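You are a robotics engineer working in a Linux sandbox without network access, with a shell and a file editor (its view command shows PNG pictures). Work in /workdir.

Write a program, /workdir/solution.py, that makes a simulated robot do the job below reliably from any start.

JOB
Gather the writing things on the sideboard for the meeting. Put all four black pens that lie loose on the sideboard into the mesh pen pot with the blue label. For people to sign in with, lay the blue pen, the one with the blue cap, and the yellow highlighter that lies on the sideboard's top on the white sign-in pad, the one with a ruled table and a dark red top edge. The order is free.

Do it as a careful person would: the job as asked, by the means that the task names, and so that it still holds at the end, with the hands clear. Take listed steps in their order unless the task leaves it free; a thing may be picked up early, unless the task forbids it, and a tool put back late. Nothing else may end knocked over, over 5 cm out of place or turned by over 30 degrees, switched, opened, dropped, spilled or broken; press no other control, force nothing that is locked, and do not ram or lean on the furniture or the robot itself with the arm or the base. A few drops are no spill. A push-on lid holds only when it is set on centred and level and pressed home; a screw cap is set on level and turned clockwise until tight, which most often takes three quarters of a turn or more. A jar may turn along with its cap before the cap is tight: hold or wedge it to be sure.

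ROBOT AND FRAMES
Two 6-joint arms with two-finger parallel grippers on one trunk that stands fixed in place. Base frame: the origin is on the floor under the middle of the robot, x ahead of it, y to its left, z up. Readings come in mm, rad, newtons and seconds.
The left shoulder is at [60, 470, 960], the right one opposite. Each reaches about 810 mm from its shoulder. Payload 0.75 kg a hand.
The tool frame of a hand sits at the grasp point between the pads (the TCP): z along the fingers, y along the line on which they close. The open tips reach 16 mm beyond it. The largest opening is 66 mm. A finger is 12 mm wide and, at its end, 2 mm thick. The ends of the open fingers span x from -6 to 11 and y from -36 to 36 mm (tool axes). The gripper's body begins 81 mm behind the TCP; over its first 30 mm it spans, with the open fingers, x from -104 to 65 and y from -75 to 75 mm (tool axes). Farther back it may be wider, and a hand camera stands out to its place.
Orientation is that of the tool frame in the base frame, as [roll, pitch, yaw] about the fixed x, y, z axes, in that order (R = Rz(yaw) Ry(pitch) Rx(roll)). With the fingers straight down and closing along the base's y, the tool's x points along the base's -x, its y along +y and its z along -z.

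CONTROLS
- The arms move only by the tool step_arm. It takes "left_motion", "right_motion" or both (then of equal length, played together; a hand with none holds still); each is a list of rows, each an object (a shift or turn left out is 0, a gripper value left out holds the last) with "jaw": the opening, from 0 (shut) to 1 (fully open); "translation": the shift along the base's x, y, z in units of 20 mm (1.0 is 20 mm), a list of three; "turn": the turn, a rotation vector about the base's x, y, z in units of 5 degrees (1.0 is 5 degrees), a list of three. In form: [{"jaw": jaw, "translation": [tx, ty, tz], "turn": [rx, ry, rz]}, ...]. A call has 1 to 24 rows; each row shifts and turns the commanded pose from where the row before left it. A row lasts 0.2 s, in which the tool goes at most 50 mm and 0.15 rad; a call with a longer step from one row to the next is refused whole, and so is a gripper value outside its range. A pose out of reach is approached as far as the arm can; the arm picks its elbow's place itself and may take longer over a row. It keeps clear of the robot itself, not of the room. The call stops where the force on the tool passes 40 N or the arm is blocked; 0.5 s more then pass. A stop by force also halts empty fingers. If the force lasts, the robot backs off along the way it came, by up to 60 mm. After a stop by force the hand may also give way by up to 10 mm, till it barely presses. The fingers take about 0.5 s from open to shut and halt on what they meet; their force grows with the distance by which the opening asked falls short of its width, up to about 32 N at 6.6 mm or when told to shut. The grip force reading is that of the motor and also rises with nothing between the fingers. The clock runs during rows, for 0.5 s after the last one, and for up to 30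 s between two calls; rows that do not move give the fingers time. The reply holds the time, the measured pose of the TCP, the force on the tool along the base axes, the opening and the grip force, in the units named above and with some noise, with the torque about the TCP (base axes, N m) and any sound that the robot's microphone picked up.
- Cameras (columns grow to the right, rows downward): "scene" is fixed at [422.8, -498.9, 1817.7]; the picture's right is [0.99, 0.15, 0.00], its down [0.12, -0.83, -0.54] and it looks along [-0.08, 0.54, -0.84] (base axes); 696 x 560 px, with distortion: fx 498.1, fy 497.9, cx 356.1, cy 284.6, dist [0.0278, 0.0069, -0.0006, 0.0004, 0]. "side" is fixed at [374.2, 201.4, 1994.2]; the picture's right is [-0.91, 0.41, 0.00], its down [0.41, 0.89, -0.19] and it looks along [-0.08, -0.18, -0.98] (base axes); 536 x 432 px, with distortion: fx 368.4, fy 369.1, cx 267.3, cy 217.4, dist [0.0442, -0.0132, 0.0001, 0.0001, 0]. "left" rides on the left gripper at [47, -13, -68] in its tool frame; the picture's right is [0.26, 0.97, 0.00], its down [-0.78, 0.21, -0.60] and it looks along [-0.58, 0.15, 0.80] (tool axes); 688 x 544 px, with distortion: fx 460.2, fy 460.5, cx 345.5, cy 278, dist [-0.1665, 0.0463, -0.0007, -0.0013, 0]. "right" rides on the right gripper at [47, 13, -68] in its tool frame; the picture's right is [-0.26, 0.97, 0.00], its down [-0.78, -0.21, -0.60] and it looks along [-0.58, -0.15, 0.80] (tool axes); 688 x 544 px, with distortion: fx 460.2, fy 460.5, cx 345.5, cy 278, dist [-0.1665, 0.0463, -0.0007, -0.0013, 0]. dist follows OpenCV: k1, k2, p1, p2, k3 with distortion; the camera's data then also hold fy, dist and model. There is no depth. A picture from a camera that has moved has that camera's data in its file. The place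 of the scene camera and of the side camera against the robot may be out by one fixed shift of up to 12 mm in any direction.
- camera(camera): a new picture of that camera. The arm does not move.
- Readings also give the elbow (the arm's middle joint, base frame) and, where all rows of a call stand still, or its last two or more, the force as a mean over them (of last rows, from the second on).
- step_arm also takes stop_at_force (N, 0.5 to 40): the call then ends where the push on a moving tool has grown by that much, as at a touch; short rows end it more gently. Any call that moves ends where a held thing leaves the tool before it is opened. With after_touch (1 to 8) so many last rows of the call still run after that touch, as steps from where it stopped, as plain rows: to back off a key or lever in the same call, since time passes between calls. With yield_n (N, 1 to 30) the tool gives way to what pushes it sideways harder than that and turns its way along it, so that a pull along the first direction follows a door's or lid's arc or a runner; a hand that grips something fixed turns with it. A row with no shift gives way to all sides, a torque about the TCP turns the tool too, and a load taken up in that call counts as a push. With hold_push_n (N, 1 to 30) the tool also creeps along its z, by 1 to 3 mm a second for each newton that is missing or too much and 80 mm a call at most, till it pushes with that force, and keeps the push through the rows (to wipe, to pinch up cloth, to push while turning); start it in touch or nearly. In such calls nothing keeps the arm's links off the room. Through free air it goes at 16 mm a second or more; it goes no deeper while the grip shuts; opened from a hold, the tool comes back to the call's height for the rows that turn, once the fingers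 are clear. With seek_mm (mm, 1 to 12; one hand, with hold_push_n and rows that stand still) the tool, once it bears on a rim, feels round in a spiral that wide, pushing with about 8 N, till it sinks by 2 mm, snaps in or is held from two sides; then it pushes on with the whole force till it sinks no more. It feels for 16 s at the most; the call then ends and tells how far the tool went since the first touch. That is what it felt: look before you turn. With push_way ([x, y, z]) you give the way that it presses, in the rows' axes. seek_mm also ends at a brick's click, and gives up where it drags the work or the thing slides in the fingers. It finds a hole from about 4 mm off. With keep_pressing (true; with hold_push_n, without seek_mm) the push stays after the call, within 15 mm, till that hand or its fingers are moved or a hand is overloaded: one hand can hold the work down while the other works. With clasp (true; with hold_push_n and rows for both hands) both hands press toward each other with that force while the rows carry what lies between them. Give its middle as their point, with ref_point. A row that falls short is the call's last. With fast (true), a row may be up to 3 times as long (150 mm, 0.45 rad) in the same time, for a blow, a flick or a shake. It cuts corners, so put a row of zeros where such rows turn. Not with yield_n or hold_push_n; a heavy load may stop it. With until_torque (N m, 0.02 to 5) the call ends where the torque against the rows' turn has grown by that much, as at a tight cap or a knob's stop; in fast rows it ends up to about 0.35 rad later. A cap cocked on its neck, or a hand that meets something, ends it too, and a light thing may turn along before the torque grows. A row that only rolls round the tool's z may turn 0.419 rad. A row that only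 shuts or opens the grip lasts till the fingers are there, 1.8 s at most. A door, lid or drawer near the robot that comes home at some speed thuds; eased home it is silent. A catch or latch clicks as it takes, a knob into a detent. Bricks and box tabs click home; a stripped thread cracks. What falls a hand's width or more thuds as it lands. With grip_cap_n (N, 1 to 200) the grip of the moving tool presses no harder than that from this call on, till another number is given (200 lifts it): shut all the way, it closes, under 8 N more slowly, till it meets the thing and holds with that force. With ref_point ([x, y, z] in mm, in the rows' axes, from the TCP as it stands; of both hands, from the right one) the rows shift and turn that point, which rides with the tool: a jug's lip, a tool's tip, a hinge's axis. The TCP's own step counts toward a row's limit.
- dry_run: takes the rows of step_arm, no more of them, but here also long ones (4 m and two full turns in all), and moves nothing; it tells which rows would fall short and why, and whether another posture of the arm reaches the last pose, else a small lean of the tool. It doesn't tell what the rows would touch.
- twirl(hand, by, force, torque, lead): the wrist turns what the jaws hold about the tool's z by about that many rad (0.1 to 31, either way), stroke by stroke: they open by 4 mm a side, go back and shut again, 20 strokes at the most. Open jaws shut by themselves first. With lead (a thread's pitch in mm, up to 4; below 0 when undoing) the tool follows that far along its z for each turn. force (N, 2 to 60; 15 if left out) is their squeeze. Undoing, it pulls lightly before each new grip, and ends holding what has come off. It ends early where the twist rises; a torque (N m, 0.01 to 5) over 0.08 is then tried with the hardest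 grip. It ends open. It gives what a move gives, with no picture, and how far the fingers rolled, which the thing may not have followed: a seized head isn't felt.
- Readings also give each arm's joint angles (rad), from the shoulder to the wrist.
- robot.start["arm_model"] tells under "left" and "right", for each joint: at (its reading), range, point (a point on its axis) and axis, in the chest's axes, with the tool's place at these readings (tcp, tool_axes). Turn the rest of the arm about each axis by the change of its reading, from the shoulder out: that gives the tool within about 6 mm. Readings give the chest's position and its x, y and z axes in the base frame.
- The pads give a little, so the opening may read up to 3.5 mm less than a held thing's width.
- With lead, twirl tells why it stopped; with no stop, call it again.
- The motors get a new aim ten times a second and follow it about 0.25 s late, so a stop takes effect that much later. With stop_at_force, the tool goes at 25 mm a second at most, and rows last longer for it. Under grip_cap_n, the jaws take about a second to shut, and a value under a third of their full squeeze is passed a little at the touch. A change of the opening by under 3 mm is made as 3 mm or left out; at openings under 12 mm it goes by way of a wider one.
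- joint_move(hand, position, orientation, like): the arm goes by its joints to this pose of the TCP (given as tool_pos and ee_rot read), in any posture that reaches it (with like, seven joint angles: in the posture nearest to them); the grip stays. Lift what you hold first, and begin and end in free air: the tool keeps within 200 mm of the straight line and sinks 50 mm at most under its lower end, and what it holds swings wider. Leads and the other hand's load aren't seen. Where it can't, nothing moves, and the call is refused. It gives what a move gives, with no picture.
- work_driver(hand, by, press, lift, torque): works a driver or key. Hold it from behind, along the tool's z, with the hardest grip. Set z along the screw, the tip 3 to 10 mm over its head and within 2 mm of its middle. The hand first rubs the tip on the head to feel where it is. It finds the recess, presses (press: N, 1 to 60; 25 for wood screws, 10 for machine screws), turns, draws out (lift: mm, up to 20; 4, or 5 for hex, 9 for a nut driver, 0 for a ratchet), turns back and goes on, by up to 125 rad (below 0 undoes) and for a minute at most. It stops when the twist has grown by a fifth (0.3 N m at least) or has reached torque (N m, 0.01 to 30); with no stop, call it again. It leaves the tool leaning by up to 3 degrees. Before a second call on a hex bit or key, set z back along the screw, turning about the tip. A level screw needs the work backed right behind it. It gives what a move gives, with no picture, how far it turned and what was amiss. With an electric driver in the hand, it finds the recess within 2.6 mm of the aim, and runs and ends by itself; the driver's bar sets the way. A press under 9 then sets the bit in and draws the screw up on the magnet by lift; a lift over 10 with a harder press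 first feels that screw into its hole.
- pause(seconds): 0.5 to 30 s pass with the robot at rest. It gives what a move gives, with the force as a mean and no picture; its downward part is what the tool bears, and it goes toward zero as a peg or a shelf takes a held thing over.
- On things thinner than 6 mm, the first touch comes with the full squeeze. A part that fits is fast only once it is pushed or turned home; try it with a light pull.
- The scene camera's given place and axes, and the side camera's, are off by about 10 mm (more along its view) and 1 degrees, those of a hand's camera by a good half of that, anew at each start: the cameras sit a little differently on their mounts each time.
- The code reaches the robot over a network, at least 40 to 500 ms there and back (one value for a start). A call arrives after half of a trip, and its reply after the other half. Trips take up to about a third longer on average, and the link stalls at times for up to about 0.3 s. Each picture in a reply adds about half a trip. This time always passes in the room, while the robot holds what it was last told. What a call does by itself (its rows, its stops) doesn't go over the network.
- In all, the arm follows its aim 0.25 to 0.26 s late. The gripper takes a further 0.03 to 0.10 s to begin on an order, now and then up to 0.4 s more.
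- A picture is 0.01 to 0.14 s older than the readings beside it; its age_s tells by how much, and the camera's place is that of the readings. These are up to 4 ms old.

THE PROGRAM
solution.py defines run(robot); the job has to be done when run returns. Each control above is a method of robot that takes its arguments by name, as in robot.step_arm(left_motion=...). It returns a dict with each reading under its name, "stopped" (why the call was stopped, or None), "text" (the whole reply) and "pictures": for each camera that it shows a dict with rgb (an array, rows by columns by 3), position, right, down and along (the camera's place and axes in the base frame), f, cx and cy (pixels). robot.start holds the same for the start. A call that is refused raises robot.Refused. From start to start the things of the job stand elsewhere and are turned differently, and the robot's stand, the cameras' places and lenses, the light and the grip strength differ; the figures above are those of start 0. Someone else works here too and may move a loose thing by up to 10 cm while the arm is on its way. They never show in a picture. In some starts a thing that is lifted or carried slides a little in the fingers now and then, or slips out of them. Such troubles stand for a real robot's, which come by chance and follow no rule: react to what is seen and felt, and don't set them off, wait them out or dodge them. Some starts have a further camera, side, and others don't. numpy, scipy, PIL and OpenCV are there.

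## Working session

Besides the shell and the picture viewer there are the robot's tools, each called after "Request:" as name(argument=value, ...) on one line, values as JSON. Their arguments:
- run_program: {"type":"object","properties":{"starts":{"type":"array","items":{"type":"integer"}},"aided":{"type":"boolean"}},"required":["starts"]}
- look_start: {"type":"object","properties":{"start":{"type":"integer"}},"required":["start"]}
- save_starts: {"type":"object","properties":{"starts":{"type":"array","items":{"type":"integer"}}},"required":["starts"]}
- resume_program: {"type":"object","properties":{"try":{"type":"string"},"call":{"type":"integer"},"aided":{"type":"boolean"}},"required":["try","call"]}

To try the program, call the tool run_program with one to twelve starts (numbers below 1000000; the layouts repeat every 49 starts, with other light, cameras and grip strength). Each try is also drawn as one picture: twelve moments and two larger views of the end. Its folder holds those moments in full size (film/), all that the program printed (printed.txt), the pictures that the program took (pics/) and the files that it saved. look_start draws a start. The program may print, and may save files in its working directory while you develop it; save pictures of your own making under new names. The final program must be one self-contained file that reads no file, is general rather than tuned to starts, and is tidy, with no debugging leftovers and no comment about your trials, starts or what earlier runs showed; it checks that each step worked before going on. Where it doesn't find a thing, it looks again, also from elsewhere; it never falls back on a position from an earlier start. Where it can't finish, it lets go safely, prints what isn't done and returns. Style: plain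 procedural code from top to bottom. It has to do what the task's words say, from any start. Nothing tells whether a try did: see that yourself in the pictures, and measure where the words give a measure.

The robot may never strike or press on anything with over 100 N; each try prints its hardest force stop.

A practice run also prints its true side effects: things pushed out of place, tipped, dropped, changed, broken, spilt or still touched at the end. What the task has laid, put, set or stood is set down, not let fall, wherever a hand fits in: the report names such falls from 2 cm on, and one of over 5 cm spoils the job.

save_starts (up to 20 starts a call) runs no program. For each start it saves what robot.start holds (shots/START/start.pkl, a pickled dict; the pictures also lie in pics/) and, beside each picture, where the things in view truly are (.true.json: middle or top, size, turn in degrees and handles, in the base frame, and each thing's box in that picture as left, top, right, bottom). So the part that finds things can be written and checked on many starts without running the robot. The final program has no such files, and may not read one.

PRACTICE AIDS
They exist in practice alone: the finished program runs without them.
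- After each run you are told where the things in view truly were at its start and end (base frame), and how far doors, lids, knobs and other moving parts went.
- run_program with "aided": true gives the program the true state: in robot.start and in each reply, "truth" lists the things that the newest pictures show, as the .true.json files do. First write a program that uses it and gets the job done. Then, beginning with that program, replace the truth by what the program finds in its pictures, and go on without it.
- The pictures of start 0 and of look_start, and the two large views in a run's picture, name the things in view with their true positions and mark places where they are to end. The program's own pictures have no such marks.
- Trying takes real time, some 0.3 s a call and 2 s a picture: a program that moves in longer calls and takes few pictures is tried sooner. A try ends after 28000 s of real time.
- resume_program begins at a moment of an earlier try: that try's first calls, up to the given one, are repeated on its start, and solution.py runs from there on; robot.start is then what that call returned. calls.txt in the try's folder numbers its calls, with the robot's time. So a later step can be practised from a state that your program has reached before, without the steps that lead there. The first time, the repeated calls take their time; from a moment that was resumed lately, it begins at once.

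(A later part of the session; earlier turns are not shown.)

```bash
cd /workdir && cat src/e_find.py src/g_plan.py
```

```text
# ---------------------------------------------------------------- finding things

def colour_layers(view):
    """Brightness, its square and blueness, each only where the picture is free, and that mask."""
    if "layers" not in view:
        red, green, blue = cv2.split(np.log(cv2.medianBlur(view["rgb"], 5).astype(np.float32) + 8))
        light = (red + green + blue) / 3
        view["layers"] = np.dstack([light, light ** 2, blue - red, np.ones_like(red)]) * view["free"][..., None]
    return view["layers"]


def strip_reader(flat, step):
    """Gives a function that reads, for every cell, the brightness, roughness and blueness of a strip near it."""
    means = {}

    def strip(first, last, aside=0.0, width=3.0):
        size = (2 * int((last - first) / step / 2) + 1, 2 * int(width / step / 2) + 1)
        if size not in means:
            light, square, blue, free = cv2.split(cv2.blur(flat, size, borderType=cv2.BORDER_CONSTANT))
            free = np.where(free > 0.7, free, np.nan)
            means[size] = np.array([light / free, np.sqrt(abs(square / free - (light / free) ** 2)), blue / free])
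        return np.roll(means[size], (-round(aside / step), -round((first + last) / 2 / step)), (1, 2))
    return strip


def pen_score(strip):
    """How well a gel pen fits with its tail at a cell: a cream stub, then a grey refill and a darker grip."""
    def beside(first, last, aside, width=3.0):
        return np.array([strip(first, last, side * aside, width) for side in (-1, 1)])

    def tint(part, flanks):
        """On wood a pen shows as bluer than its flanks, and on paper as darker."""
        return np.maximum(part[2] - np.fmax(*flanks[:, 2]), (np.fmin(*flanks[:, 0]) - part[0]) / 8)

    stub, refill, barrel, grip = strip(9, 26), strip(35, 52), strip(55, 74), strip(94, 103, 0, 6)
    by_refill = beside(35, 52, 7.5)
    ground = (np.fmin(*by_refill[:, 0]) + np.fmax(*by_refill[:, 0])) / 2
    stands_out = np.fmax(stub[0] - np.fmax(*beside(9, 26, 4.5, 1)[:, 0]), ground - refill[0])
    # Each cue, with the value that it should reach and the shortfall that costs the whole score.
    cues = [(stub[0] - refill[0], 0.25, 0.3), (refill[0] - stub[0], -0.8, 0.5), (stands_out, 0.15, 0.3),
            (refill[0] - grip[0], 0.6, 2.5), (refill[2] - stub[2], 0.055, 0.2), (barrel[2] - stub[2], 0.05, 0.3),
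            (grip[2] - stub[2], 0.065, 0.4), (stub[2] - grip[2], -0.3, 0.3), (stub[2], -0.8, 0.3),
            (tint(refill, by_refill), 0.05, 0.35), (tint(grip, beside(94, 103, 9)), 0.05, 0.4),
            (-stub[1] - refill[1] - grip[1] / 2, 0.0, 1.5)]
    return 1 - sum(np.maximum(wanted - cue, 0) / shortfall for cue, wanted, shortfall in cues)


def pen_candidates(view, frame, reach):
    """The poses within reach of a frame at which a pen fits better than next to them, best first."""
    step, rim, found = 1.5, 9, []
    flat = sample(colour_layers(view), plane_pixels(view, frame, [reach + 130] * 2, step))
    middle, cells = flat.shape[0] // 2, int(reach / step)
    corner = middle - cells - rim
    for yaw in range(0, 360, 3):
        warp = cv2.getRotationMatrix2D((middle, middle), yaw, 1) - [[0, 0, corner]] * 2
        turned = cv2.warpAffine(flat, warp, (len(flat) - corner, 2 * (cells + rim) + 1))
        scores = np.nan_to_num(pen_score(strip_reader(turned, step)))[rim:-rim, rim:rim + 2 * cells + 1]
        for row, column in np.argwhere((scores > 0.1) & (scores == cv2.dilate(scores, np.ones((5, 5))))):
            found.append((scores[row, column], yaw, (column - cells) * step, (row - cells) * step))
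    return [frame @ turn("z", yaw * DEG) @ pose((x, y, 0)) for _, yaw, x, y in sorted(found, reverse=True)[:80]]


def centre_pen(view, place):
    """Move a pen's pose onto the line about which the picture is mirrored. Also tells how well, for each 10 mm."""
    flat = sample(colour_layers(view), plane_pixels(view, place @ pose((56, 0, 0)), (50, 14), 0.5))
    cuts = flat[:, 1:].reshape(len(flat), 10, -1, 4).mean(2)
    slopes = ndimage.gaussian_filter1d(cuts[..., [0, 2]] / np.maximum(cuts[..., 3:], 0.01) * (1, 2), 1.2, axis=0, order=1)
    slopes /= np.hypot(np.linalg.norm(slopes, axis=2, keepdims=True), 0.07)
    slopes *= ndimage.minimum_filter1d(cuts[..., 3:], 5, axis=0) > 0.5
    rows, aside = np.arange(-12, 13)[:, None] + len(flat) // 2, np.arange(3, 15)
    mirrored = np.maximum(-(slopes[rows + aside] * slopes[rows - aside]).sum(3), -0.1).sum(1) / 4
    ends = np.array(list(itertools.product(np.arange(-2, 2.1, 0.25), np.arange(-3, 3.1, 0.25))))
    lines = np.linspace(*ends.T, 10, axis=1) * 2 + 12
    fits = ndimage.map_coordinates(mirrored, [lines, np.broadcast_to(np.arange(10), lines.shape)], order=1)
    best = fits.sum(1).argmax()
    first, last = ends[best]
    return place @ pose((11, first, 0), (0, 0, (last - first) / 90)) @ pose((-11, 0, 0)), fits[best]


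def fit_pen(view, place):
    """Fit a pen's pose to its middle line and to the end of its stub, and score it there."""
    place, mirrored = centre_pen(view, settle(view, BLACK, place))
    flat = sample(colour_layers(view), plane_pixels(view, place @ pose((55, 0, 0)), (65, 12), 0.5))
    light, _, _, free = flat[21:28].mean(0).T
    stub_end = 48 + ndimage.gaussian_filter1d(light / np.maximum(free, 0.01), 4, order=1)[68:93].argmin()
    score = np.nan_to_num(pen_score(strip_reader(flat, 0.5))[24, stub_end - 40])
    if on_pad(apply(place, [(35, 0, 0), (100, 0, 0)])):  # a clear barrel has only a faint outline on paper
        score += (mirrored[2:].mean() - 0.6) / 2
    else:
        score += (mirrored.mean() - 0.8) / 4 - max(0, 0.5 - np.sort(mirrored)[:5].mean()) / 2 - max(0, 0.3 - mirrored[:2].mean())
    # A slanting look meets the stub's skin before its axis.
    x, y, z = apply(np.linalg.inv(place), view["pose"][:3, 3]) - (30, 0, 0)
    return score, place @ pose((stub_end / 2 - 30 + 2.5 * x / np.hypot(y, z), 0, 0))


def axis_points(kind, place):
    return apply(place, np.linspace((0, 0, 0), (LENGTH[kind], 0, 0), 31))


def middle_of(thing):
    return apply(thing["place"], (LENGTH[thing["kind"]] / 2, 0, 0))


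def on_pad(points, margin=0.0):
    return (abs(apply(np.linalg.inv(state["pad"]), points)[..., :2]) < PAD_HALF - margin).all()


def on_top(point):
    """Tells whether a point is over the sideboard, which is little deeper than the pad is long."""
    return -8 < apply(np.linalg.inv(state["top"]), point)[0] + PAD_HALF[0] < 2 * PAD_HALF[0] + 40


def settle(view, kind, place):
    """Slide the ends of a find along their rays to the height at which they rest on the top or on the pad."""
    points, camera = axis_points(kind, place), view["pose"][:3, 3]
    heights = [state["table"] + RADIUS[kind] + PAD_THICK * (on_pad(points[15]) or on_pad(points[end])) for end in (0, -1)]
    first, last = (camera + (end - camera) * (height - camera[2]) / (end[2] - camera[2])
                   for end, height in zip(points[[0, -1]], heights))
    x, y, z = last - first
    return pose(first) @ turn("z", np.arctan2(y, x)) @ turn("y", -np.arctan2(z, np.hypot(x, y)))


def pen_kind(view, place):
    """Tell a pen by the colour of its cap, or by that of its refill where the cap is hidden."""
    _, _, blueness, free = sample(colour_layers(view), project(view, axis_points(BLACK, place))[None])[0].T
    stub, refill, cap = (blueness[part].sum() / free[part].sum() if free[part].mean() > 0.1 else np.nan
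                         for part in (slice(2, 6), slice(7, 11), slice(25, 30)))
    return BLUE if (2 * (refill - stub) if np.isnan(cap) else cap - stub) > 0.4 else BLACK


def gap_between(thing, other):
    """The least distance between two things' axes, as seen from above."""
    first, second = (axis_points(each["kind"], each["place"])[:, :2] for each in (thing, other))
    return np.linalg.norm(first[:, None] - second, axis=2).min()


def pens_in(view, middle, reach):
    """The pens round a place. Of finds that lie across one another, the best is kept."""
    frame, pens = pose((*middle[:2], state["table"] + RADIUS[BLACK] + PAD_THICK * on_pad(middle))), []
    for score, place in sorted((fit_pen(view, place) for place in pen_candidates(view, frame, reach)), key=lambda fit: -fit[0]):
        pen = {"kind": BLACK, "place": place, "score": score}
        if score > 0.15 and all(gap_between(pen, other) > 5.5 for other in pens):
            pens.append(dict(pen, kind=pen_kind(view, place)))
    return pens


def highlighters_in(view, middle, reach):
    """Yellow sticks that have a highlighter's size at the height of the top."""
    frame, half = pose((*middle[:2], state["table"] + RADIUS[YELLOW])), int(reach + LENGTH[YELLOW] / 2)
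    pixels = plane_pixels(view, frame, (half, half), 1.0)
    red, green, blue = cv2.split(cv2.GaussianBlur(sample(log_colours(view), pixels), (0, 0), 1.0))
    yellow = (green - blue > 0.6) & (abs(red - green - 0.05) < 0.3) & (sample(view["free"], pixels) > 0.99)
    labels, _ = ndimage.label(cv2.morphologyEx(np.uint8(yellow), cv2.MORPH_CLOSE, np.ones((5, 5))))
    found = []
    for label in np.nonzero(np.bincount(labels.ravel())[1:] > 1000)[0] + 1:
        cells = np.argwhere(labels == label)[:, ::-1] - half
        variances, axes = np.linalg.eigh(np.cov(cells.T))
        width, length = np.sqrt(12 * variances)
        yaw = np.arctan(axes[1, 1] / (axes[0, 1] or 1e-9))
        place = frame @ pose((*cells.mean(0), 0), (0, 0, yaw)) @ pose((-LENGTH[YELLOW] / 2, 0, 0))
        x, y, z = abs(apply(np.linalg.inv(place), view["pose"][:3, 3]) - (LENGTH[YELLOW] / 2, 0, 0))
        if -14 < length - LENGTH[YELLOW] < 22 + 20 * x / z and width < 26 + 16 * y / z:
            found.append({"kind": YELLOW, "place": settle(view, YELLOW, place), "score": 1.0})
    return found


def pot_scores(view, middle, reach):
    """For cells 2 mm apart round a place: how well a black foot ring and rim fit, and how much of them is in sight."""
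    offsets, border = np.arange(-reach, reach + 1, 2), 27
    foot, rim = (sample(colour_layers(view), plane_pixels(view, pose((*middle[:2], state["table"] + height)),
                                                          [reach + 2 * border] * 2, 2)) for height in (3, POT_HEIGHT - 2))
    foot, rim = (np.where(flat[..., 3] > 0.99, flat[..., 0], np.nan) for flat in (foot, rim))
    to_camera = view["pose"][:2, 3] - np.dstack(np.meshgrid(middle[0] + offsets, middle[1] + offsets))
    score, seen = np.zeros((2, len(offsets), len(offsets)))

    def ring(flat, outside):
        column, row = np.round(outward * (POT_RADIUS + outside) / 2).astype(int) + border
        return flat[row:row + len(offsets), column:column + len(offsets)]

    for angle in np.arange(0, 360, 10) * DEG:
        outward = np.array([np.cos(angle), np.sin(angle)])
        foot_edge = np.minimum(ring(foot, 3), ring(foot, 8)) - np.minimum(ring(foot, -1.5), ring(foot, -3.5))
        rim_edge = np.fmax(ring(rim, 6), ring(rim, -8)) - ring(rim, -1)
        cue = np.where(to_camera @ outward > -0.1 * (view["pose"][2, 3] - state["table"]), foot_edge / 0.5, rim_edge / 0.25)
        score += np.nan_to_num(np.clip(cue, -1, 1))
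        seen += np.isfinite(cue)
    return score / 36, seen / 36


def pots_in(views, middle, reach, least):
    """Where pots stand round a place by all these pictures together, the best fit first."""
    score, seen = np.sum([pot_scores(view, middle, reach) for view in views], axis=0)
    fit = cv2.GaussianBlur(score / np.maximum(seen, 0.65), (0, 0), 0.7)
    peaks = np.argwhere((fit > least) & (fit == ndimage.maximum_filter(fit, 41)))
    places = [middle[:2] + 2 * peak[::-1] - reach for peak in sorted(peaks, key=lambda peak: -fit[tuple(peak)])]
    return [at for at in places if on_top((*at, state["table"]))]


def label_blue(views, at):
    """The largest share of a pot's wall that shows blue in one of these pictures."""
    angles, heights = np.meshgrid(np.arange(0, 360, 6) * DEG, np.arange(10, 36, 4))
    wall = np.dstack([at[0] + 41.5 * np.cos(angles), at[1] + 41.5 * np.sin(angles), state["table"] + heights])
    return max((sample(colour_layers(view), project(view, wall))[..., 2] > 0.7).mean() for view in views)


def pot_size(pot):
    return FULL_POT if pot["full"] else (POT_RADIUS, POT_HEIGHT)


def without_pots(view):
    """The same picture, with the pots and what stands in them no longer counted as free."""
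    free, angles = view["free"].copy(), np.arange(0, 360, 15) * DEG
    circle = np.c_[np.cos(angles), np.sin(angles), 0 * angles]
    for pot in state["pots"]:
        radius, height = pot_size(pot)
        outline = np.r_[circle * (POT_RADIUS - 3), circle * radius + (0, 0, height)] + (*pot["at"], state["table"])
        if (apply(np.linalg.inv(view["pose"]), outline)[:, 2] > 20).all():
            cv2.fillConvexPoly(free, cv2.convexHull(project(view, outline).astype(np.int32)), 0)
    return {**{key: value for key, value in view.items() if key != "layers"}, "free": free}
# ---------------------------------------------------------------- planning

def raised(frame, height):
    return pose((0, 0, height)) @ frame


def clearance(points, pots=None):
    """How far points keep from the wall and from the pots, which are taken as solids."""
    gaps = [WALL - apply(np.linalg.inv(state["top"]), points)[:, 0].max()]
    for pot in state["pots"] if pots is None else pots:
        radius, height = pot_size(pot)
        gaps.append(np.maximum(np.linalg.norm(points[:, :2] - pot["at"], axis=1) - radius,
                               points[:, 2] - state["table"] - height).min())
    return min(gaps)


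def straying(points):
    """How deep points reach into the spaces at the sideboard's two ends, where tall things stand."""
    x, y, z = apply(np.linalg.inv(state["top"]), points).T
    depths = [np.min([side * y - start, x - front, TALLEST - z], axis=0).max() for side, start, front in CLUTTER]
    return max(0.0, *depths)


def grip_on(kind, along, pitch, flip=False, roll=0.0):
    """The tool's pose in a lying thing's frame, with the fingertips down at the surface that it lies on."""
    corner = (0.85 + 5.15 * np.clip(pitch / (20 * DEG), -1, 1), 0, TIP_Z)
    lift = (RADIUS[kind] + 3.3) * abs(np.sin(roll)) - RADIUS[kind]
    tip = (along, -lift * np.tan(roll) * (-1 if flip else 1), lift)
    return hand_pose(tip, np.pi * flip, pitch, roll) @ pose(np.negative(corner))


def tool_merit(hand, tool, pots=None):
    """1 where a pose at the surface, also when lifted, is well within reach and clear; below 0 where it won't do."""
    shape = state[hand]["shape"]
    if np.linalg.norm(apply(tool, (0, 0, -shape[5])) - shape[:3]) > shape[3] + shape[4] + 30:
        return -1.0
    margin = min(joint_margin(hand, raised(tool, height)) for height in (0, 35))
    if margin < 0.04:
        return -1.0
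    points = apply(tool, state["hand points"])
    over_top = points[state["hand points"][:, 2] < -60, 2].min() - state["table"]
    return min((margin - 0.04) / 0.16, (clearance(points, pots) - 8) / 12, (over_top - 13) / 6, 1 - straying(points) / 12)


def side_gaps(thing, along):
    """Free room for a finger on a thing's right and on its left at a place along it."""
    to_thing = np.linalg.inv(thing["place"])
    points = [np.c_[apply(to_thing, axis_points(other["kind"], other["place"]))[:, :2], np.full(31, RADIUS[other["kind"]])]
              for other in state["things"] if other is not thing]
    if not on_pad(apply(thing["place"], (along, 0, 0))):
        edge = apply(to_thing @ state["pad"], pad_marks(False)[0])
        points.append(np.c_[edge[:, :2], np.full(len(edge), 3.0)])
    x, y, size = np.concatenate(points + [np.zeros((0, 3))]).T
    gaps = abs(y) - size - RADIUS[thing["kind"]]
    return [np.min(gaps[(abs(x - along) < 14) & (side * y > 0)], initial=30.0) for side in (-1, 1)]


def pick_plans(hand, thing, alongs, pitches, flips, pots=None):
    """Ways to pick a thing up, best first. The first of the places along it and of the pitches are liked best."""
    plans = []
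    for along, pitch, flip, roll in itertools.product(alongs, pitches, flips, (0, -7, 7, -13, 13, -20, 20)):
        grip = grip_on(thing["kind"], along, pitch * DEG, flip, roll * DEG)
        tool = thing["place"] @ grip
        merit = tool_merit(hand, tool, pots)
        if merit > 0:
            backward = max(0, tool[0, 0])
            failed = sum(np.linalg.norm(pose_gap(tool, other) * (1, 1, 1, 100, 100, 100)) < 15 for other in state["failed"])
            merit -= ((roll / 25) ** 2 + abs(along - alongs[0]) / 200 + abs(pitch - pitches[0]) / 300
                      + max(0, 8 - min(side_gaps(thing, along))) / 50 + backward / 3 + failed / 4)
            plans.append({"hand": hand, "thing": thing, "grip": grip, "merit": merit, "along": along,
                          "angles": (np.pi * flip, pitch * DEG, roll * DEG)})
    return sorted(plans, key=lambda plan: -plan["merit"])


def best_of(plans):
    return max(filter(None, plans), key=lambda plan: plan["merit"], default=None)


def stand_in_pot(hand, grip):
    """The best pose for a pen, held like this, cap down in the pot and leaning away from the hand; and its merit."""
    pot, best = state["pots"][0], (0.0, None)
    pots = [dict(pot, full=False)] + state["pots"][1:]
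    aside = (12, -12, 0)[min(state["in pot"], 2)]
    for swing, lean in itertools.product((0, -15, 15, -30, 30, -45, 45, 60, 75), (15, 8, 20)):
        floor = pose((*pot["at"], state["table"] + POT_FLOOR + 4), (0, 0, heading(state["top"]) + swing * DEG))
        place = floor @ pose((-14, aside, 0)) @ turn("y", (90 + lean) * DEG) @ pose((-LENGTH[BLACK], 0, 0), (np.pi, 0, 0))
        margin = min(joint_margin(hand, raised(place @ grip, height)) for height in (0, 60, POT_HEIGHT + 20))
        points = apply(place @ grip, state["hand points"])
        merit = (min((margin - 0.05) / 0.15, (clearance(points, pots) - 5) / 10, 1 - straying(points) / 12)
                 * (1 - abs(swing) / 300 - abs(lean - 15) / 100))
        best = max(best, (merit, place), key=lambda option: option[0])
    return best


def nearer_hand(point):
    return min(HANDS, key=lambda hand: np.linalg.norm(state[hand]["shape"][:2] - point[:2]))


def plan_into_pot(pen):
    """Take a pen by its tail and stand it in the pot. The plan keeps clear of pens that may stand there by then."""
    hand, plans = nearer_hand(state["pots"][0]["at"]), []
    for plan in pick_plans(hand, pen, (24, 17), (35, 25), (False,), [dict(pot, full=True) for pot in state["pots"]])[:4]:
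        merit, place = stand_in_pot(hand, plan["grip"])
        if place is not None:
            plans.append(dict(plan, merit=plan["merit"] + merit - 1, place=place, into="pot"))
    return best_of(plans)


def pad_places(thing, spacing):
    """Places on the pad that are clear of the other things, each with its distances from the pad's ends and sides."""
    kind, to_pad = thing["kind"], np.linalg.inv(state["pad"])
    taken = [axis_points(other["kind"], to_pad @ other["place"])[::2] for other in state["things"] if other is not thing]
    taken = np.concatenate(taken + [[(1e4, 0, 0)]])
    for x, y, yaw in itertools.product((-85, -68, -50, -25, 0, 40), range(-84, 85, 12), range(-180, 180, 15)):
        place = pose((x, y, RADIUS[kind]), (0, 0, yaw * DEG)) @ pose((-LENGTH[kind] / 2, 0, 0))
        points = axis_points(kind, place)[::3]
        inside = (PAD_HALF - abs(points[:, :2])).min(0)
        if inside[1] > 0 and np.linalg.norm(points[:, None] - taken, axis=2).min() > spacing:
            yield state["pad"] @ place, inside


def plan_onto_pad(thing, places):
    """The best way for either hand to carry a thing to one of these (cost, place) pairs."""
    alongs = {YELLOW: (62, 49, 75), BLUE: (70, 52, 95), BLACK: (70, 52, 86, 98, 108)}[thing["kind"]]
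    pitches = (0, 8, -8, 15, -15, 22, -22, 30, -30, 38, 45)
    plans = [plan for hand in HANDS for plan in pick_plans(hand, thing, alongs, pitches, (False, True))]
    places, best = sorted(places, key=lambda option: option[0]), None
    for plan in sorted(plans, key=lambda plan: -plan["merit"]):
        for cost, place in places:
            if best and plan["merit"] - cost < best["merit"] + 0.03:
                break
            merit = tool_merit(plan["hand"], place @ plan["grip"])
            if merit > 0:
                best = best_of([best, dict(plan, merit=plan["merit"] + merit - 1 - cost, place=place, into="pad")])
    return best


def plan_regrip(pen):
    """Lay a pen on the pad where its tail can be taken well."""
    hand, grip, places = nearer_hand(state["pots"][0]["at"]), grip_on(BLACK, 24, 35 * DEG), []
    for place, inside in pad_places(pen, 23):
        merit = tool_merit(hand, place @ grip) if inside[1] > 18 and place[0, 0] > 0.8 else 0
        if merit > 0.6:
            swing = wrapped(heading(place) - heading(state["pad"]))
            way = np.linalg.norm(place[:2, 3] - state["pots"][0]["at"])
            places.append((1 - merit + way / 1000 + abs(swing) / 3 + max(0, 10 - inside[0]) / 200, place))
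    return plan_onto_pad(pen, places)


def plan_signing(thing):
    """Lay a thing near the pad's middle. A place at its edge serves only to hand the thing on."""
    places = []
    for place, inside in pad_places(thing, 35):
        off_middle = np.linalg.norm(middle_of(dict(thing, place=place)) - state["pad"][:3, 3])
        swing = wrapped(heading(place) - heading(thing["place"]))
        if inside.min() > (20 if on_pad(middle_of(thing)) else 0):
            places.append((off_middle / 250 + abs(swing) / 8 + max(0, 30 - inside.min()) / 40, place))
    return plan_onto_pad(thing, places)


def things_of(kind):
    return [thing for thing in state["things"] if thing["kind"] == kind and not thing.get("lost")]


def lacking(kind):
    """Tells whether a thing of this kind is unaccounted for."""
    return len(things_of(kind)) + state["in pot"] * (kind == BLACK) < COUNT[kind]


def laid_out(kind):
    return any(on_pad(axis_points(kind, thing["place"]), RADIUS[kind] + 4) for thing in things_of(kind))


def next_plan():
    """First free the awkward black pens while the pot is empty, then fill the pot, and at last lay out the pad."""
    if state["pots"]:
        direct = [(pen, plan_into_pot(pen)) for pen in things_of(BLACK)]
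        awkward = [pen for pen, plan in direct if not plan or (plan["merit"] < 0.3 and not on_pad(middle_of(pen)))]
        plan = best_of(map(plan_regrip, awkward)) or best_of(plan for _, plan in direct)
        if plan:
            return plan
    for kind in (YELLOW, BLUE):
        plan = not laid_out(kind) and best_of(map(plan_signing, things_of(kind)))
        if plan:
            return plan
    return None
```

```bash
cd /workdir && cat src/h_act.py src/y_main.py src/z_wrap.py build.sh; cat t51.py; cat dev.py
```

```text
# ---------------------------------------------------------------- getting about

def opening(hand):
    return state["reading"][hand + "_opening"]


def lifted(hand, tool, way):
    """A pose raised by so much, or by as much as the arm reaches."""
    while way > 0 and joint_margin(hand, raised(tool, way)) < 0.03:
        way -= 10
    return raised(tool, max(way, 0))


def clear_swing(hand, tool, carried):
    """The ends of the lowest swing from here to a pose that keeps the hand and its load clear."""
    points = np.concatenate([hand_points(opening(hand)), carried])
    for height in range(0, 320, 20):
        ends = [lifted(hand, end, state["table"] + height - apply(end, points)[:, 2].min()) for end in (true_pose(hand), tool)]
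        swept = [apply(pose_at(hand, q), points) for q in np.linspace(*(joints_for(hand, end) for end in ends), 20)]
        gaps = [min(clearance(each), each[:, 2].min() - state["table"] - 15) for each in swept]
        strays = [straying(each) for each in swept]
        if min(gaps) > 5 and min(gaps[3:-3]) > 18 and max(strays) <= max(strays[0], strays[-1]) + 2:
            return ends
    raise Trouble("there is no clear way")


def travel(hand, tool, carried=np.zeros((0, 3)), jaw=None):
    """Go to a pose by a way that keeps the hand, and the points that it carries, clear of the things."""
    start, end = clear_swing(hand, tool, carried)
    if start[2, 3] > true_pose(hand)[2, 3] + 3:
        move(hand, start)
    move(hand, end, straight=False, jaw=jaw)
    if end[2, 3] > tool[2, 3] + 3:
        move(hand, tool)


def viewpoint(hand, target, distance, yaw, pitch, roll=0.0):
    """The clear, reachable pose nearest to the one asked for from which a hand's camera sees the target."""
    points, best = hand_points(JAW_MAX), (np.inf, None)
    for farther, swing, tip, lean in itertools.product(
            (0, 30, 70, 120), (0, -15, 15, -35, 35, 180), (0, -10, 10, -20, 20, 35), (0, -12, 12)):
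        cost = farther / 3 + abs(swing) + abs(tip) + abs(lean)
        if cost < best[0]:
            tool = viewing_pose(hand, target, distance + farther, yaw + swing * DEG, pitch + tip * DEG, roll + lean * DEG)
            placed = apply(tool, points)
            if (joint_margin(hand, tool) > 0.06 and clearance(placed) > 15 and not straying(placed)
                    and placed[:, 2].min() > state["table"] + 40):
                best = (cost, tool)
    if best[1] is None:
        raise Trouble(f"the {hand} hand can't look there")
    return best[1]


def other_hand(hand):
    return HANDS[1 - HANDS.index(hand)]


def station(hand, tool):
    if np.linalg.norm(true_pose(hand)[:3, 3] - tool[:3, 3]) > 35:
        travel(hand, tool, jaw=JAW_MAX)


def rest(hand):
    """Draw a hand back, high and clear of the sideboard."""
    station(hand, hand_pose(state[hand]["shape"][:3] + (170, 0, 240)))


def watch(hand):
    """Hold a hand over its own side of the pad, with its camera looking across to the other side."""
    side = 1 if hand == "left" else -1
    station(hand, viewpoint(hand, apply(state["top"], (-90, -side * 280, 70)), 560, heading(state["top"]) - side * 80 * DEG, 38 * DEG))


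# ---------------------------------------------------------------- keeping track

def room_views():
    return [look(name) for name in state["robot"].start["pictures"] if name not in HANDS]


def follow_pad(view):
    """Check the pad's place in a hand camera's picture, and find it anew if it was moved."""
    if find_edges(view, view["pose"], state["pad"], 2, True)[1] > 200 and trace_pad(view, view["pose"], state["pad"])[2] < 0.6:
        for pad in [state["pad"]] + [match_pad(each) for each in room_views()]:
            camera, _, share = trace_pad(view, catch_pad(view, pad), pad)
            if share > 0.7:
                pad = view["pose"] @ np.linalg.inv(camera) @ pad
                state["pad"] = pose((*pad[:2, 3], state["table"] + PAD_THICK), (0, 0, heading(pad)))
                return


def find_pots(views):
    """List the pots in these pictures, the blue-labelled one first. Without that one, the list is left empty."""
    places = pots_in(views, state["top"][:3, 3], 460, 0.55)
    blue = [label_blue(views, at) for at in places]
    state["pots"] = []
    if max(blue, default=0) > 0.02:
        state["pots"] = [{"at": places[i], "full": bool(rank or state["in pot"])} for rank, i in enumerate(np.argsort(blue)[::-1])]


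def follow_pots(view):
    """Note which pots a picture shows, and where one has been moved to."""
    for pot in state["pots"]:
        pot["seen"] = bool(pots_in([view], pot["at"], 8, 0.55))
        for at in pots_in([view], pot["at"], 120, 0.72):
            if all(np.linalg.norm(at - other["at"]) > (8 if other is pot else 60) for other in state["pots"]):
                pot.update(at=at, seen=True)
            break


def apart(thing, other):
    ends = [axis_points(each["kind"], each["place"])[[4, 26], :2] for each in (thing, other)]
    return np.linalg.norm(ends[0] - ends[1], axis=1).max()


def notice(view, middle, reach):
    """Bring what is known of the pad, the pots and the loose things up to date from a hand camera's picture.

    A thing that isn't seen where it should be counts as lost, but its place is kept clear until it is missed again.
    """
    follow_pad(view)
    follow_pots(view)
    view, known = without_pots(view), state["things"]
    found = highlighters_in(view, middle, reach)
    found += [pen for pen in pens_in(view, middle, reach) if all(gap_between(pen, other) > 8 for other in found)
              and (pen["score"] > state["least score"] or any(apart(pen, old) < 25 for old in known))]
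    state["things"] = found = [thing for thing in found if on_top(middle_of(thing))]
    for old in known:
        in_sight = (np.linalg.norm(old["place"][:2, 3] - middle[:2]) < reach - 5
                    and sample(view["free"], project(view, axis_points(old["kind"], old["place"])[1:23])[None]).min() > 0.99)
        if all(gap_between(old, thing) > 6 for thing in found) and not (in_sight and old.get("lost")):
            state["things"] = state["things"] + [dict(old, lost=True) if in_sight else old]
    state["things"] = [thing for thing in state["things"] if not thing.get("lost") or lacking(thing["kind"])]
    return found


def survey(spot, swing=0.0):
    """Look at a spot on the top from above with the nearer hand."""
    hand = nearer_hand(spot)
    rest(other_hand(hand))
    travel(hand, viewpoint(hand, spot, 280, heading(state["top"]) + swing, 0.0), jaw=JAW_MAX)
    view = look(hand)
    notice(view, spot, 180)
    return view


# ---------------------------------------------------------------- handling

def set_jaw(hand, width):
    play(hand, [{"jaw": width / JAW_MAX}, {}])


def holds(plan):
    return -4.0 < opening(plan["hand"]) - 2 * RADIUS[plan["thing"]["kind"]] < 3.5


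def check_hold(plan):
    if not holds(plan):
        raise Trouble(f"the {plan['thing']['kind']} isn't in the fingers")


def load_of(plan):
    return axis_points(plan["thing"]["kind"], np.linalg.inv(plan["grip"]))


def look_closely(plan):
    """Look at a thing from just above its grip, or else from higher up, and take its place from that picture."""
    hand, thing, (yaw, pitch, roll) = plan["hand"], plan["thing"], plan["angles"]
    target = middle_of(thing) - 20 * thing["place"][:3, 0] * (thing["kind"] == BLACK)
    for distance, tip in ((185, min(pitch, 25 * DEG)), (240, -10 * DEG)):
        travel(hand, viewpoint(hand, target, distance, heading(thing["place"]) + yaw, tip, roll), jaw=JAW_MAX)
        found = [each for each in notice(look(hand), target, distance / 2) if each["kind"] == thing["kind"]]
        if any(apart(each, thing) < 15 for each in found) or (found and thing["kind"] != BLACK):
            return min(found, key=lambda each: apart(each, thing))
    state["things"] = [dict(each, lost=True) if each is thing else each for each in state["things"]]
    raise Trouble(f"the {thing['kind']} isn't where it was")


def pick(plan):
    """Come down astride a lying thing, shut the fingers on it and lift it."""
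    hand, thing = plan["hand"], plan["thing"]
    room = [np.clip((gap - 2.0) / 2, 0.7, 5.0) for gap in side_gaps(thing, plan["along"])]
    tool = thing["place"] @ pose((0, (room[1] - room[0]) / 2, 0)) @ plan["grip"]
    set_jaw(hand, 2 * RADIUS[thing["kind"]] + sum(room))
    travel(hand, raised(tool, 30))
    for height in (21, 13, -1.5 - 1.5 * min(state["misses"], 3)):
        move(hand, raised(tool, height), pace=8)
    state["things"] = [each for each in state["things"] if each is not thing]
    state["misses"] += 1
    set_jaw(hand, 0)
    check_hold(plan)
    move(hand, raised(true_pose(hand), 25), pace=10)
    check_hold(plan)
    state["misses"] = 0


def lay(plan):
    """Lay a held thing down and draw the fingers off it."""
    hand, kind, tool = plan["hand"], plan["thing"]["kind"], plan["place"] @ plan["grip"]
    travel(hand, raised(tool, 28), load_of(plan))
    for height in (17, 8, -0.5):
        check_hold(plan)
        move(hand, raised(tool, height), pace=8)
    set_jaw(hand, 2 * RADIUS[kind] + 8)
    state["things"].append({"kind": kind, "place": plan["place"]})
    move(hand, lifted(hand, true_pose(hand), 45), pace=15)


def hover_over_pot(plan):
    """Bring a held pen over the pot's opening, until the other hand's camera shows that the pot is still there."""
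    hand, pot = plan["hand"], state["pots"][0]
    for _ in range(3):
        before, (_, place) = pot["at"], stand_in_pot(hand, plan["grip"])
        if place is None:
            break
        outward = place[:3, 0] * (1, 1, 0) / np.linalg.norm(place[:2, 0])
        way = [pose(-height / 11 * outward) @ raised(place @ plan["grip"], height) for height in (POT_HEIGHT + 15, 60, 20, 0)]
        travel(hand, way[0], load_of(plan))
        check_hold(plan)
        follow_pots(look(other_hand(hand)))
        if pot["seen"] and pot["at"] is before:
            return way[1:]
    raise Trouble("the pot isn't in sight or in reach")


def insert(plan):
    """Stand a held pen in the pot and draw the hand back."""
    hand = plan["hand"]
    for tool in hover_over_pot(plan):
        move(hand, tool, pace=15)
        check_hold(plan)
    set_jaw(hand, 30)
    state["in pot"] += 1
    state["pots"][0]["full"] = True
    move(hand, raised(true_pose(hand), 30) @ pose((0, 0, -30)), pace=15)


def let_go(plan):
    """After a trouble, lay down what is still held, on the pad or else where it lay, and lift the fingers clear."""
    hand, thing = plan["hand"], plan["thing"]
    if holds(plan) and state["reading"][hand + "_finger_force"] > 15:
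        places = [place for place, inside in pad_places(thing, 30) if inside.min() > 20] + [thing["place"]]
        lay(dict(plan, place=max(places, key=lambda place: tool_merit(hand, place @ plan["grip"]) + place[0, 0] / 5)))
    else:
        set_jaw(hand, min(max(opening(hand) + 6, 20), JAW_MAX))
        move(hand, lifted(hand, true_pose(hand), 40), pace=15)


def carry_out(plan):
    hand, planned = plan["hand"], plan["thing"]
    (watch if plan["into"] == "pot" else rest)(other_hand(hand))
    state["failed"].append(planned["place"] @ plan["grip"])
    plan["thing"] = look_closely(plan)
    if apart(plan["thing"], planned) > 15 or tool_merit(hand, plan["thing"]["place"] @ plan["grip"]) < -0.3:
        raise Trouble(f"the {planned['kind']} or the pot has moved")
    try:
        pick(plan)
        (insert if plan["into"] == "pot" else lay)(plan)
    except Trouble:
        let_go(plan)
        raise
    state["failed"].pop()
    if plan["into"] == "pad":
        look_closely(dict(plan, thing=state["things"][-1], angles=(plan["angles"][0], 0.0, 0.0)))
# ---------------------------------------------------------------- the job

def take_bearings():
    """Find the pad with a room camera and calibrate both arms on it."""
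    for attempt in range(5):
        views = room_views()
        state["pad"] = match_pad(views[attempt % len(views)])
        state["top"] = raised(state["pad"], -PAD_THICK)
        state["table"] = state["top"][2, 3]
        try:
            for hand in HANDS:
                rest(other_hand(hand))
                calibrate(hand, 7 + attempt)
            return
        except Trouble as trouble:
            print(f"Trying again, as {trouble}.")
            withdraw()
    raise Trouble("the arms couldn't be calibrated on the pad")


def withdraw():
    for hand in HANDS:
        try:
            rest(hand)
        except Trouble as trouble:
            print(f"The {hand} hand isn't drawn back, as {trouble}.")


def look_for_pots(views):
    """Add a look across the pad from either side to these pictures, and find the pots in them."""
    for hand in HANDS:
        try:
            rest(other_hand(hand))
            watch(hand)
            views.append(look(hand))
        except Trouble as trouble:
            print(f"A look failed: {trouble}.")
        find_pots(views)
        if state["pots"]:
            return


def missing():
    return any(map(lacking, COUNT))


def search_top(near, attempt):
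    """Look along the top, outward from a place, until all things are found. Each attempt looks from another side."""
    ahead, aside, swing = ((-50, 0, 0), (-75, 45, 20), (-30, -40, -20))[attempt % 3]
    spots = apply(state["top"], [(ahead, aside + y, 0) for y in (-280, -170, -40, 110, 260, 410, 520)])
    state["least score"] = 0.45 if attempt < 1 else 0.35
    views = []
    for spot in sorted(spots, key=lambda spot: np.linalg.norm(spot - near) + 150 * (nearer_hand(spot) != nearer_hand(near))):
        if not missing() and state["pots"]:
            break
        try:
            views.append(survey(spot, swing * DEG))
        except Trouble as trouble:
            print(f"A look failed: {trouble}.")
    if not state["pots"]:
        look_for_pots(views)


def left_to_do():
    todo = [f"the {kind} isn't on the pad" for kind in (BLUE, YELLOW) if not laid_out(kind)]
    loose = max(len(things_of(BLACK)), COUNT[BLACK] - state["in pot"])
    return todo + [f"{loose} of the black pens weren't put into the pot"] * (loose > 0)


def work():
    take_bearings()
    look_for_pots(state["left"]["views"] + state["right"]["views"])
    near, searches = apply(state["top"], (0, 420, 0)), 0
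    for _ in range(MOST_STEPS):
        try:
            if (missing() or not state["pots"]) and searches < 3:
                searches += 1
                search_top(near, searches - 1)
                continue
            plan = next_plan()
            if plan is None:
                for spot in apply(state["top"], [(-50, -200, 0), (-30, 20, 0)]):
                    survey(spot)
                if next_plan() is None and not (missing() and searches < 3):
                    return
                continue
            near, searches = middle_of(plan["thing"]), searches * missing()
            carry_out(plan)
        except Trouble as trouble:
            print(f"Trying again, as {trouble}.")


def run(robot):
    state.update({"robot": robot, "reading": robot.start, "pots": [], "things": [], "in pot": 0, "misses": 0, "failed": [],
                  "hand points": hand_points(20)})
    for hand in HANDS:
        set_up_arm(hand, robot.start)
    try:
        work()
    except Trouble as trouble:
        print(f"Giving up, as {trouble}.")
    withdraw()
    print("Not done: " + "; ".join(left_to_do()) + "." if left_to_do() else "The job is done.")


import builtins, pickle, time, traceback
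np.set_printoptions(linewidth=200, suppress=True, precision=2, legacy='1.25')
LOG = []
_out = open("out.txt", "w")
def dbg(*a):
    builtins.print(f"[{len(LOG)-1} t{state.get('reading', {}).get('t', 0):.0f}]", *a, file=_out, flush=True)
def print(*a):
    dbg("PRINT", *a); builtins.print(*a)
def snapshot():
    import copy
    s = {k: copy.deepcopy(v) for k, v in state.items() if k not in ("robot", "reading", "left", "right", "hand points") and "view" not in k}
    for h in HANDS:
        if h in state: s[h] = {k: copy.deepcopy(v) for k, v in state[h].items() if "view" not in k}
    return s
def rel(p):
    return apply(np.linalg.inv(state["top"]), p).round(1)
class Proxy:
    def __init__(self, robot):
        self.robot, self.start, self.Refused = robot, robot.start, robot.Refused
        LOG.append(dict(robot.start, call="start")); self.known = []; self.origin = np.zeros(3)
        for t in robot.start.get("truth") or []:
            if t["name"] == "sign-in pad": self.origin = np.array(t["centre"]) - (0, 0, 4); dbg("true pad", t["centre"])
        self.note(robot.start.get("truth"), quiet=True)
    def note(self, truth, quiet=False):
        out = []
        for t in truth or []:
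            if "tilt" not in t: continue
            c = np.array(t["centre"])
            if not any(n == t["name"] and np.abs(c - p).max() < 2.5 for n, p in self.known):
                self.known.append((t["name"], c))
                if t["name"] != "pen cap": out.append(f"{t['name'][:14]} {(c - self.origin).astype(int)} y{t['yaw']:.0f} t{t['tilt']}")
        if out: dbg("      TRUE", "; ".join(out))
    def __getattr__(self, name):
        def call(**kw):
            r = getattr(self.robot, name)(**kw)
            d = dict(r, call=name, kw=kw)
            if name == "camera":
                d["state"] = {k: v for k, v in state["reading"].items() if k not in ("pictures", "truth", "text")}
                d["snap"] = snapshot()
            LOG.append(d); self.note(r.get("truth"))
            if name == "step_arm":
                extra = [l for l in r["text"].split("\n") if "reach" in l or "sound" in l]
                if extra or r["stopped"]: dbg("   !", r["stopped"], extra)
            return r
        return call
def _wrap(name, after):
    f = globals()[name]
    def g(*a, **k):
        r = f(*a, **k); after(r, *a, **k); return r
    globals()[name] = g
def _moved(r, hand, tool, *a, **k):
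    t = true_pose(hand); rd = state["reading"]
    dbg("   move", hand, rel(tool[:3, 3]), "err", (t[:3, 3] - tool[:3, 3]).round(1), "dq", ((read_joints(hand) - joints_for(hand, tool)) * 1000).round().astype(int),
        "F", np.round(rd[hand + "_contact_force"]).astype(int), "open", rd[hand + "_opening"])
def _th(t):
    return f"{t['kind'][:5]} {t.get('score', 0):.2f} {rel(apply(t['place'], (67 if t['kind'] != YELLOW else 62, 0, 0)))} {heading(np.linalg.inv(state['top']) @ t['place']) / DEG:.0f}"
_wrap("move", _moved)
_wrap("set_jaw", lambda r, hand, w: dbg("   jaw", hand, w, opening(hand), state["reading"][hand + "_finger_force"]))
_wrap("calibrate", lambda r, hand, n: dbg("CALIBRATED", hand, r, len(state[hand]["views"]), state[hand]["errors"]))
_wrap("notice", lambda r, *a: dbg("  notice", a[0]["hand"], "|".join(map(_th, r)), "known", len(state["things"])))
_wrap("find_pots", lambda r, *a: dbg("POTS", [rel((*p["at"], 0))[:2] for p in state["pots"]]))
_wrap("follow_pots", lambda r, *a: dbg("   pots", [(rel((*p["at"], 0))[:2], p["seen"]) for p in state["pots"]]))
_wrap("next_plan", lambda p: dbg("PLAN", p and (p["hand"], _th(p["thing"]), p["into"], _th(dict(p["thing"], place=p["place"])), round(p["merit"], 2), p["along"], (np.array(p["angles"]) / DEG).round())))
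_run = run
def run(robot):
    try:
        _run(Proxy(robot))
    except Exception:
        dbg(traceback.format_exc()); raise
    finally:
        LOG.append({"call": "end", "snap": snapshot(), "views": {h: [{k: v for k, v in w.items() if k not in ("rgb", "log", "free", "layers")} for w in state[h]["views"]] for h in HANDS}})
        pickle.dump(LOG, open("log.pkl", "wb"))
#!/bin/bash
# usage: build.sh [extra.py]  -> development build with logging
cd /workdir; cat src/[a-y]_*.py $1 src/z_wrap.py > solution.py; python -m py_compile solution.py
from dev import *
L=load_run(sys.argv[1])
for i,d in enumerate(L[:int(sys.argv[2])]):
    if d['call']=='camera' and d['kw']['camera'] in HANDS:
        restore(d); v=view_of(d); c=catch_pad(v,state['pad']); cam,cov,sh=trace_pad(v,c,state['pad'])
        loc=apply(np.linalg.inv(state['pad']),cam[:3,3]); e,n=find_edges(v,cam,state['pad'],2,True)
        print(i,v['hand'],round(sh,2),len(e[0]),n,loc.round(),'elev',round(np.degrees(np.arctan2(loc[2],np.hypot(*loc[:2])))),pose_gap(v['pose'],cam)*[1,1,1,57,57,57],np.sqrt(np.diag(cov))[:3])
import glob,pickle,json,sys,time
import numpy as np
np.set_printoptions(linewidth=200,suppress=True,precision=2)
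exec(compile(''.join(open(f).read() for f in sorted(glob.glob('/workdir/src/[a-y]_*.py'))),'sol','exec'))
def load_start(s):
    st=pickle.load(open(f'/workdir/shots/{s}/start.pkl','rb')); state.clear(); state['reading']=st
    for h in HANDS: set_up_arm(h,st)
    return st
def truth(s):
    th={}
    for f in glob.glob(f'/workdir/shots/{s}/pics/*.true.json'):
        for t in json.load(open(f))['things']: th[(t['name'],tuple(t['centre']))]=t
    return list(th.values())
def true_pad(s):
    return pose(np.array([t for t in truth(s) if t['name']=='sign-in pad'][0]['centre'])+(0,0,4))
def tile(ims,cols,out):
    h=max(i.shape[0] for i in ims); w=max(i.shape[1] for i in ims)
    ims=[np.pad(i if i.ndim==3 else np.dstack([i]*3),((0,h-i.shape[0]),(0,w-i.shape[1]),(0,0))) for i in ims]
    while len(ims)%cols: ims.append(np.zeros_like(ims[0]))
    cv2.imwrite(out,np.vstack([np.hstack(ims[i:i+cols]) for i in range(0,len(ims),cols)])[:,:,::-1].astype(np.uint8))
def load_run(run):
    L=pickle.load(open(f'/workdir/runs/{run}/log.pkl','rb')); state.clear(); state['reading']=L[0]
    for h in HANDS: set_up_arm(h,L[0])
    return L
def view_of(d):
    state['reading']=d.get('state',d); (c,p),=d['pictures'].items(); return make_view(c,p)
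def restore(d):
    """State as it was at a logged camera call."""
    for k,v in d['snap'].items():
        if k in HANDS: state[k].update(v)
        else: state[k]=v
def final_views(run,hand=None):
    L=load_run(run); restore(L[-1]); out=[]
    for i,d in enumerate(L):
        if d['call']=='camera' and (hand is None or d['kw']['camera']==hand):
            v=view_of(d); v['i']=i; out.append(v)
    return L,out
def ortho(v,centre,half,step=1.0,z=None):
    fr=pose((centre[0],centre[1],state['table']+5 if z is None else z)); px=plane_pixels(v,fr,half,step)
    im=sample(v['rgb'],px)*(0.4+0.6*sample(v['free'],px))[...,None]
    return np.ascontiguousarray(np.rot90(im[::-1])).astype(np.uint8)
def run_views(run):
    """Hand views of an aided run after calibration, each with the true pens in the world frame."""
    L=load_run(run); restore(L[-1]); tp=[t for t in L[0]['truth'] if t['name']=='sign-in pad'][0]
    if 'top' not in state: state['top']=state['pad']@pose((0,0,-8))
    G=state['top']@pose(-np.array(tp['centre'])+(0,0,4)); pad=state['pad']; out=[]
    for i,d in enumerate(L):
        if d['call']=='camera' and d['kw']['camera'] in HANDS and state[d['kw']['camera']]['tips'] is not None:
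            v=view_of(d); v['i']=i; v['run']=run; v['pens']=[]; v['pad']=pad; v['top']=state['top']
            v['pots']=[{'at':apply(G,t['centre'])[:2],'full':True} for t in L[0]['truth'] if t['name']=='blue-labelled pen pot']+[{'at':apply(state['top'],(143,-148,0))[:2],'full':True}]
            for t in d['truth']:
                if t['name']=='gel pen' and abs(t['tilt']-90)<4 and t['centre'][2]<916:
                    v['pens'].append((G@pose(t['centre'],(0,0,(t['yaw']-90)*DEG))@pose((-67,0,0))))
            v['caps']=[apply(G,t['centre']) for t in d['truth'] if t['name']=='pen cap']
            out.append(v)
    return out
```

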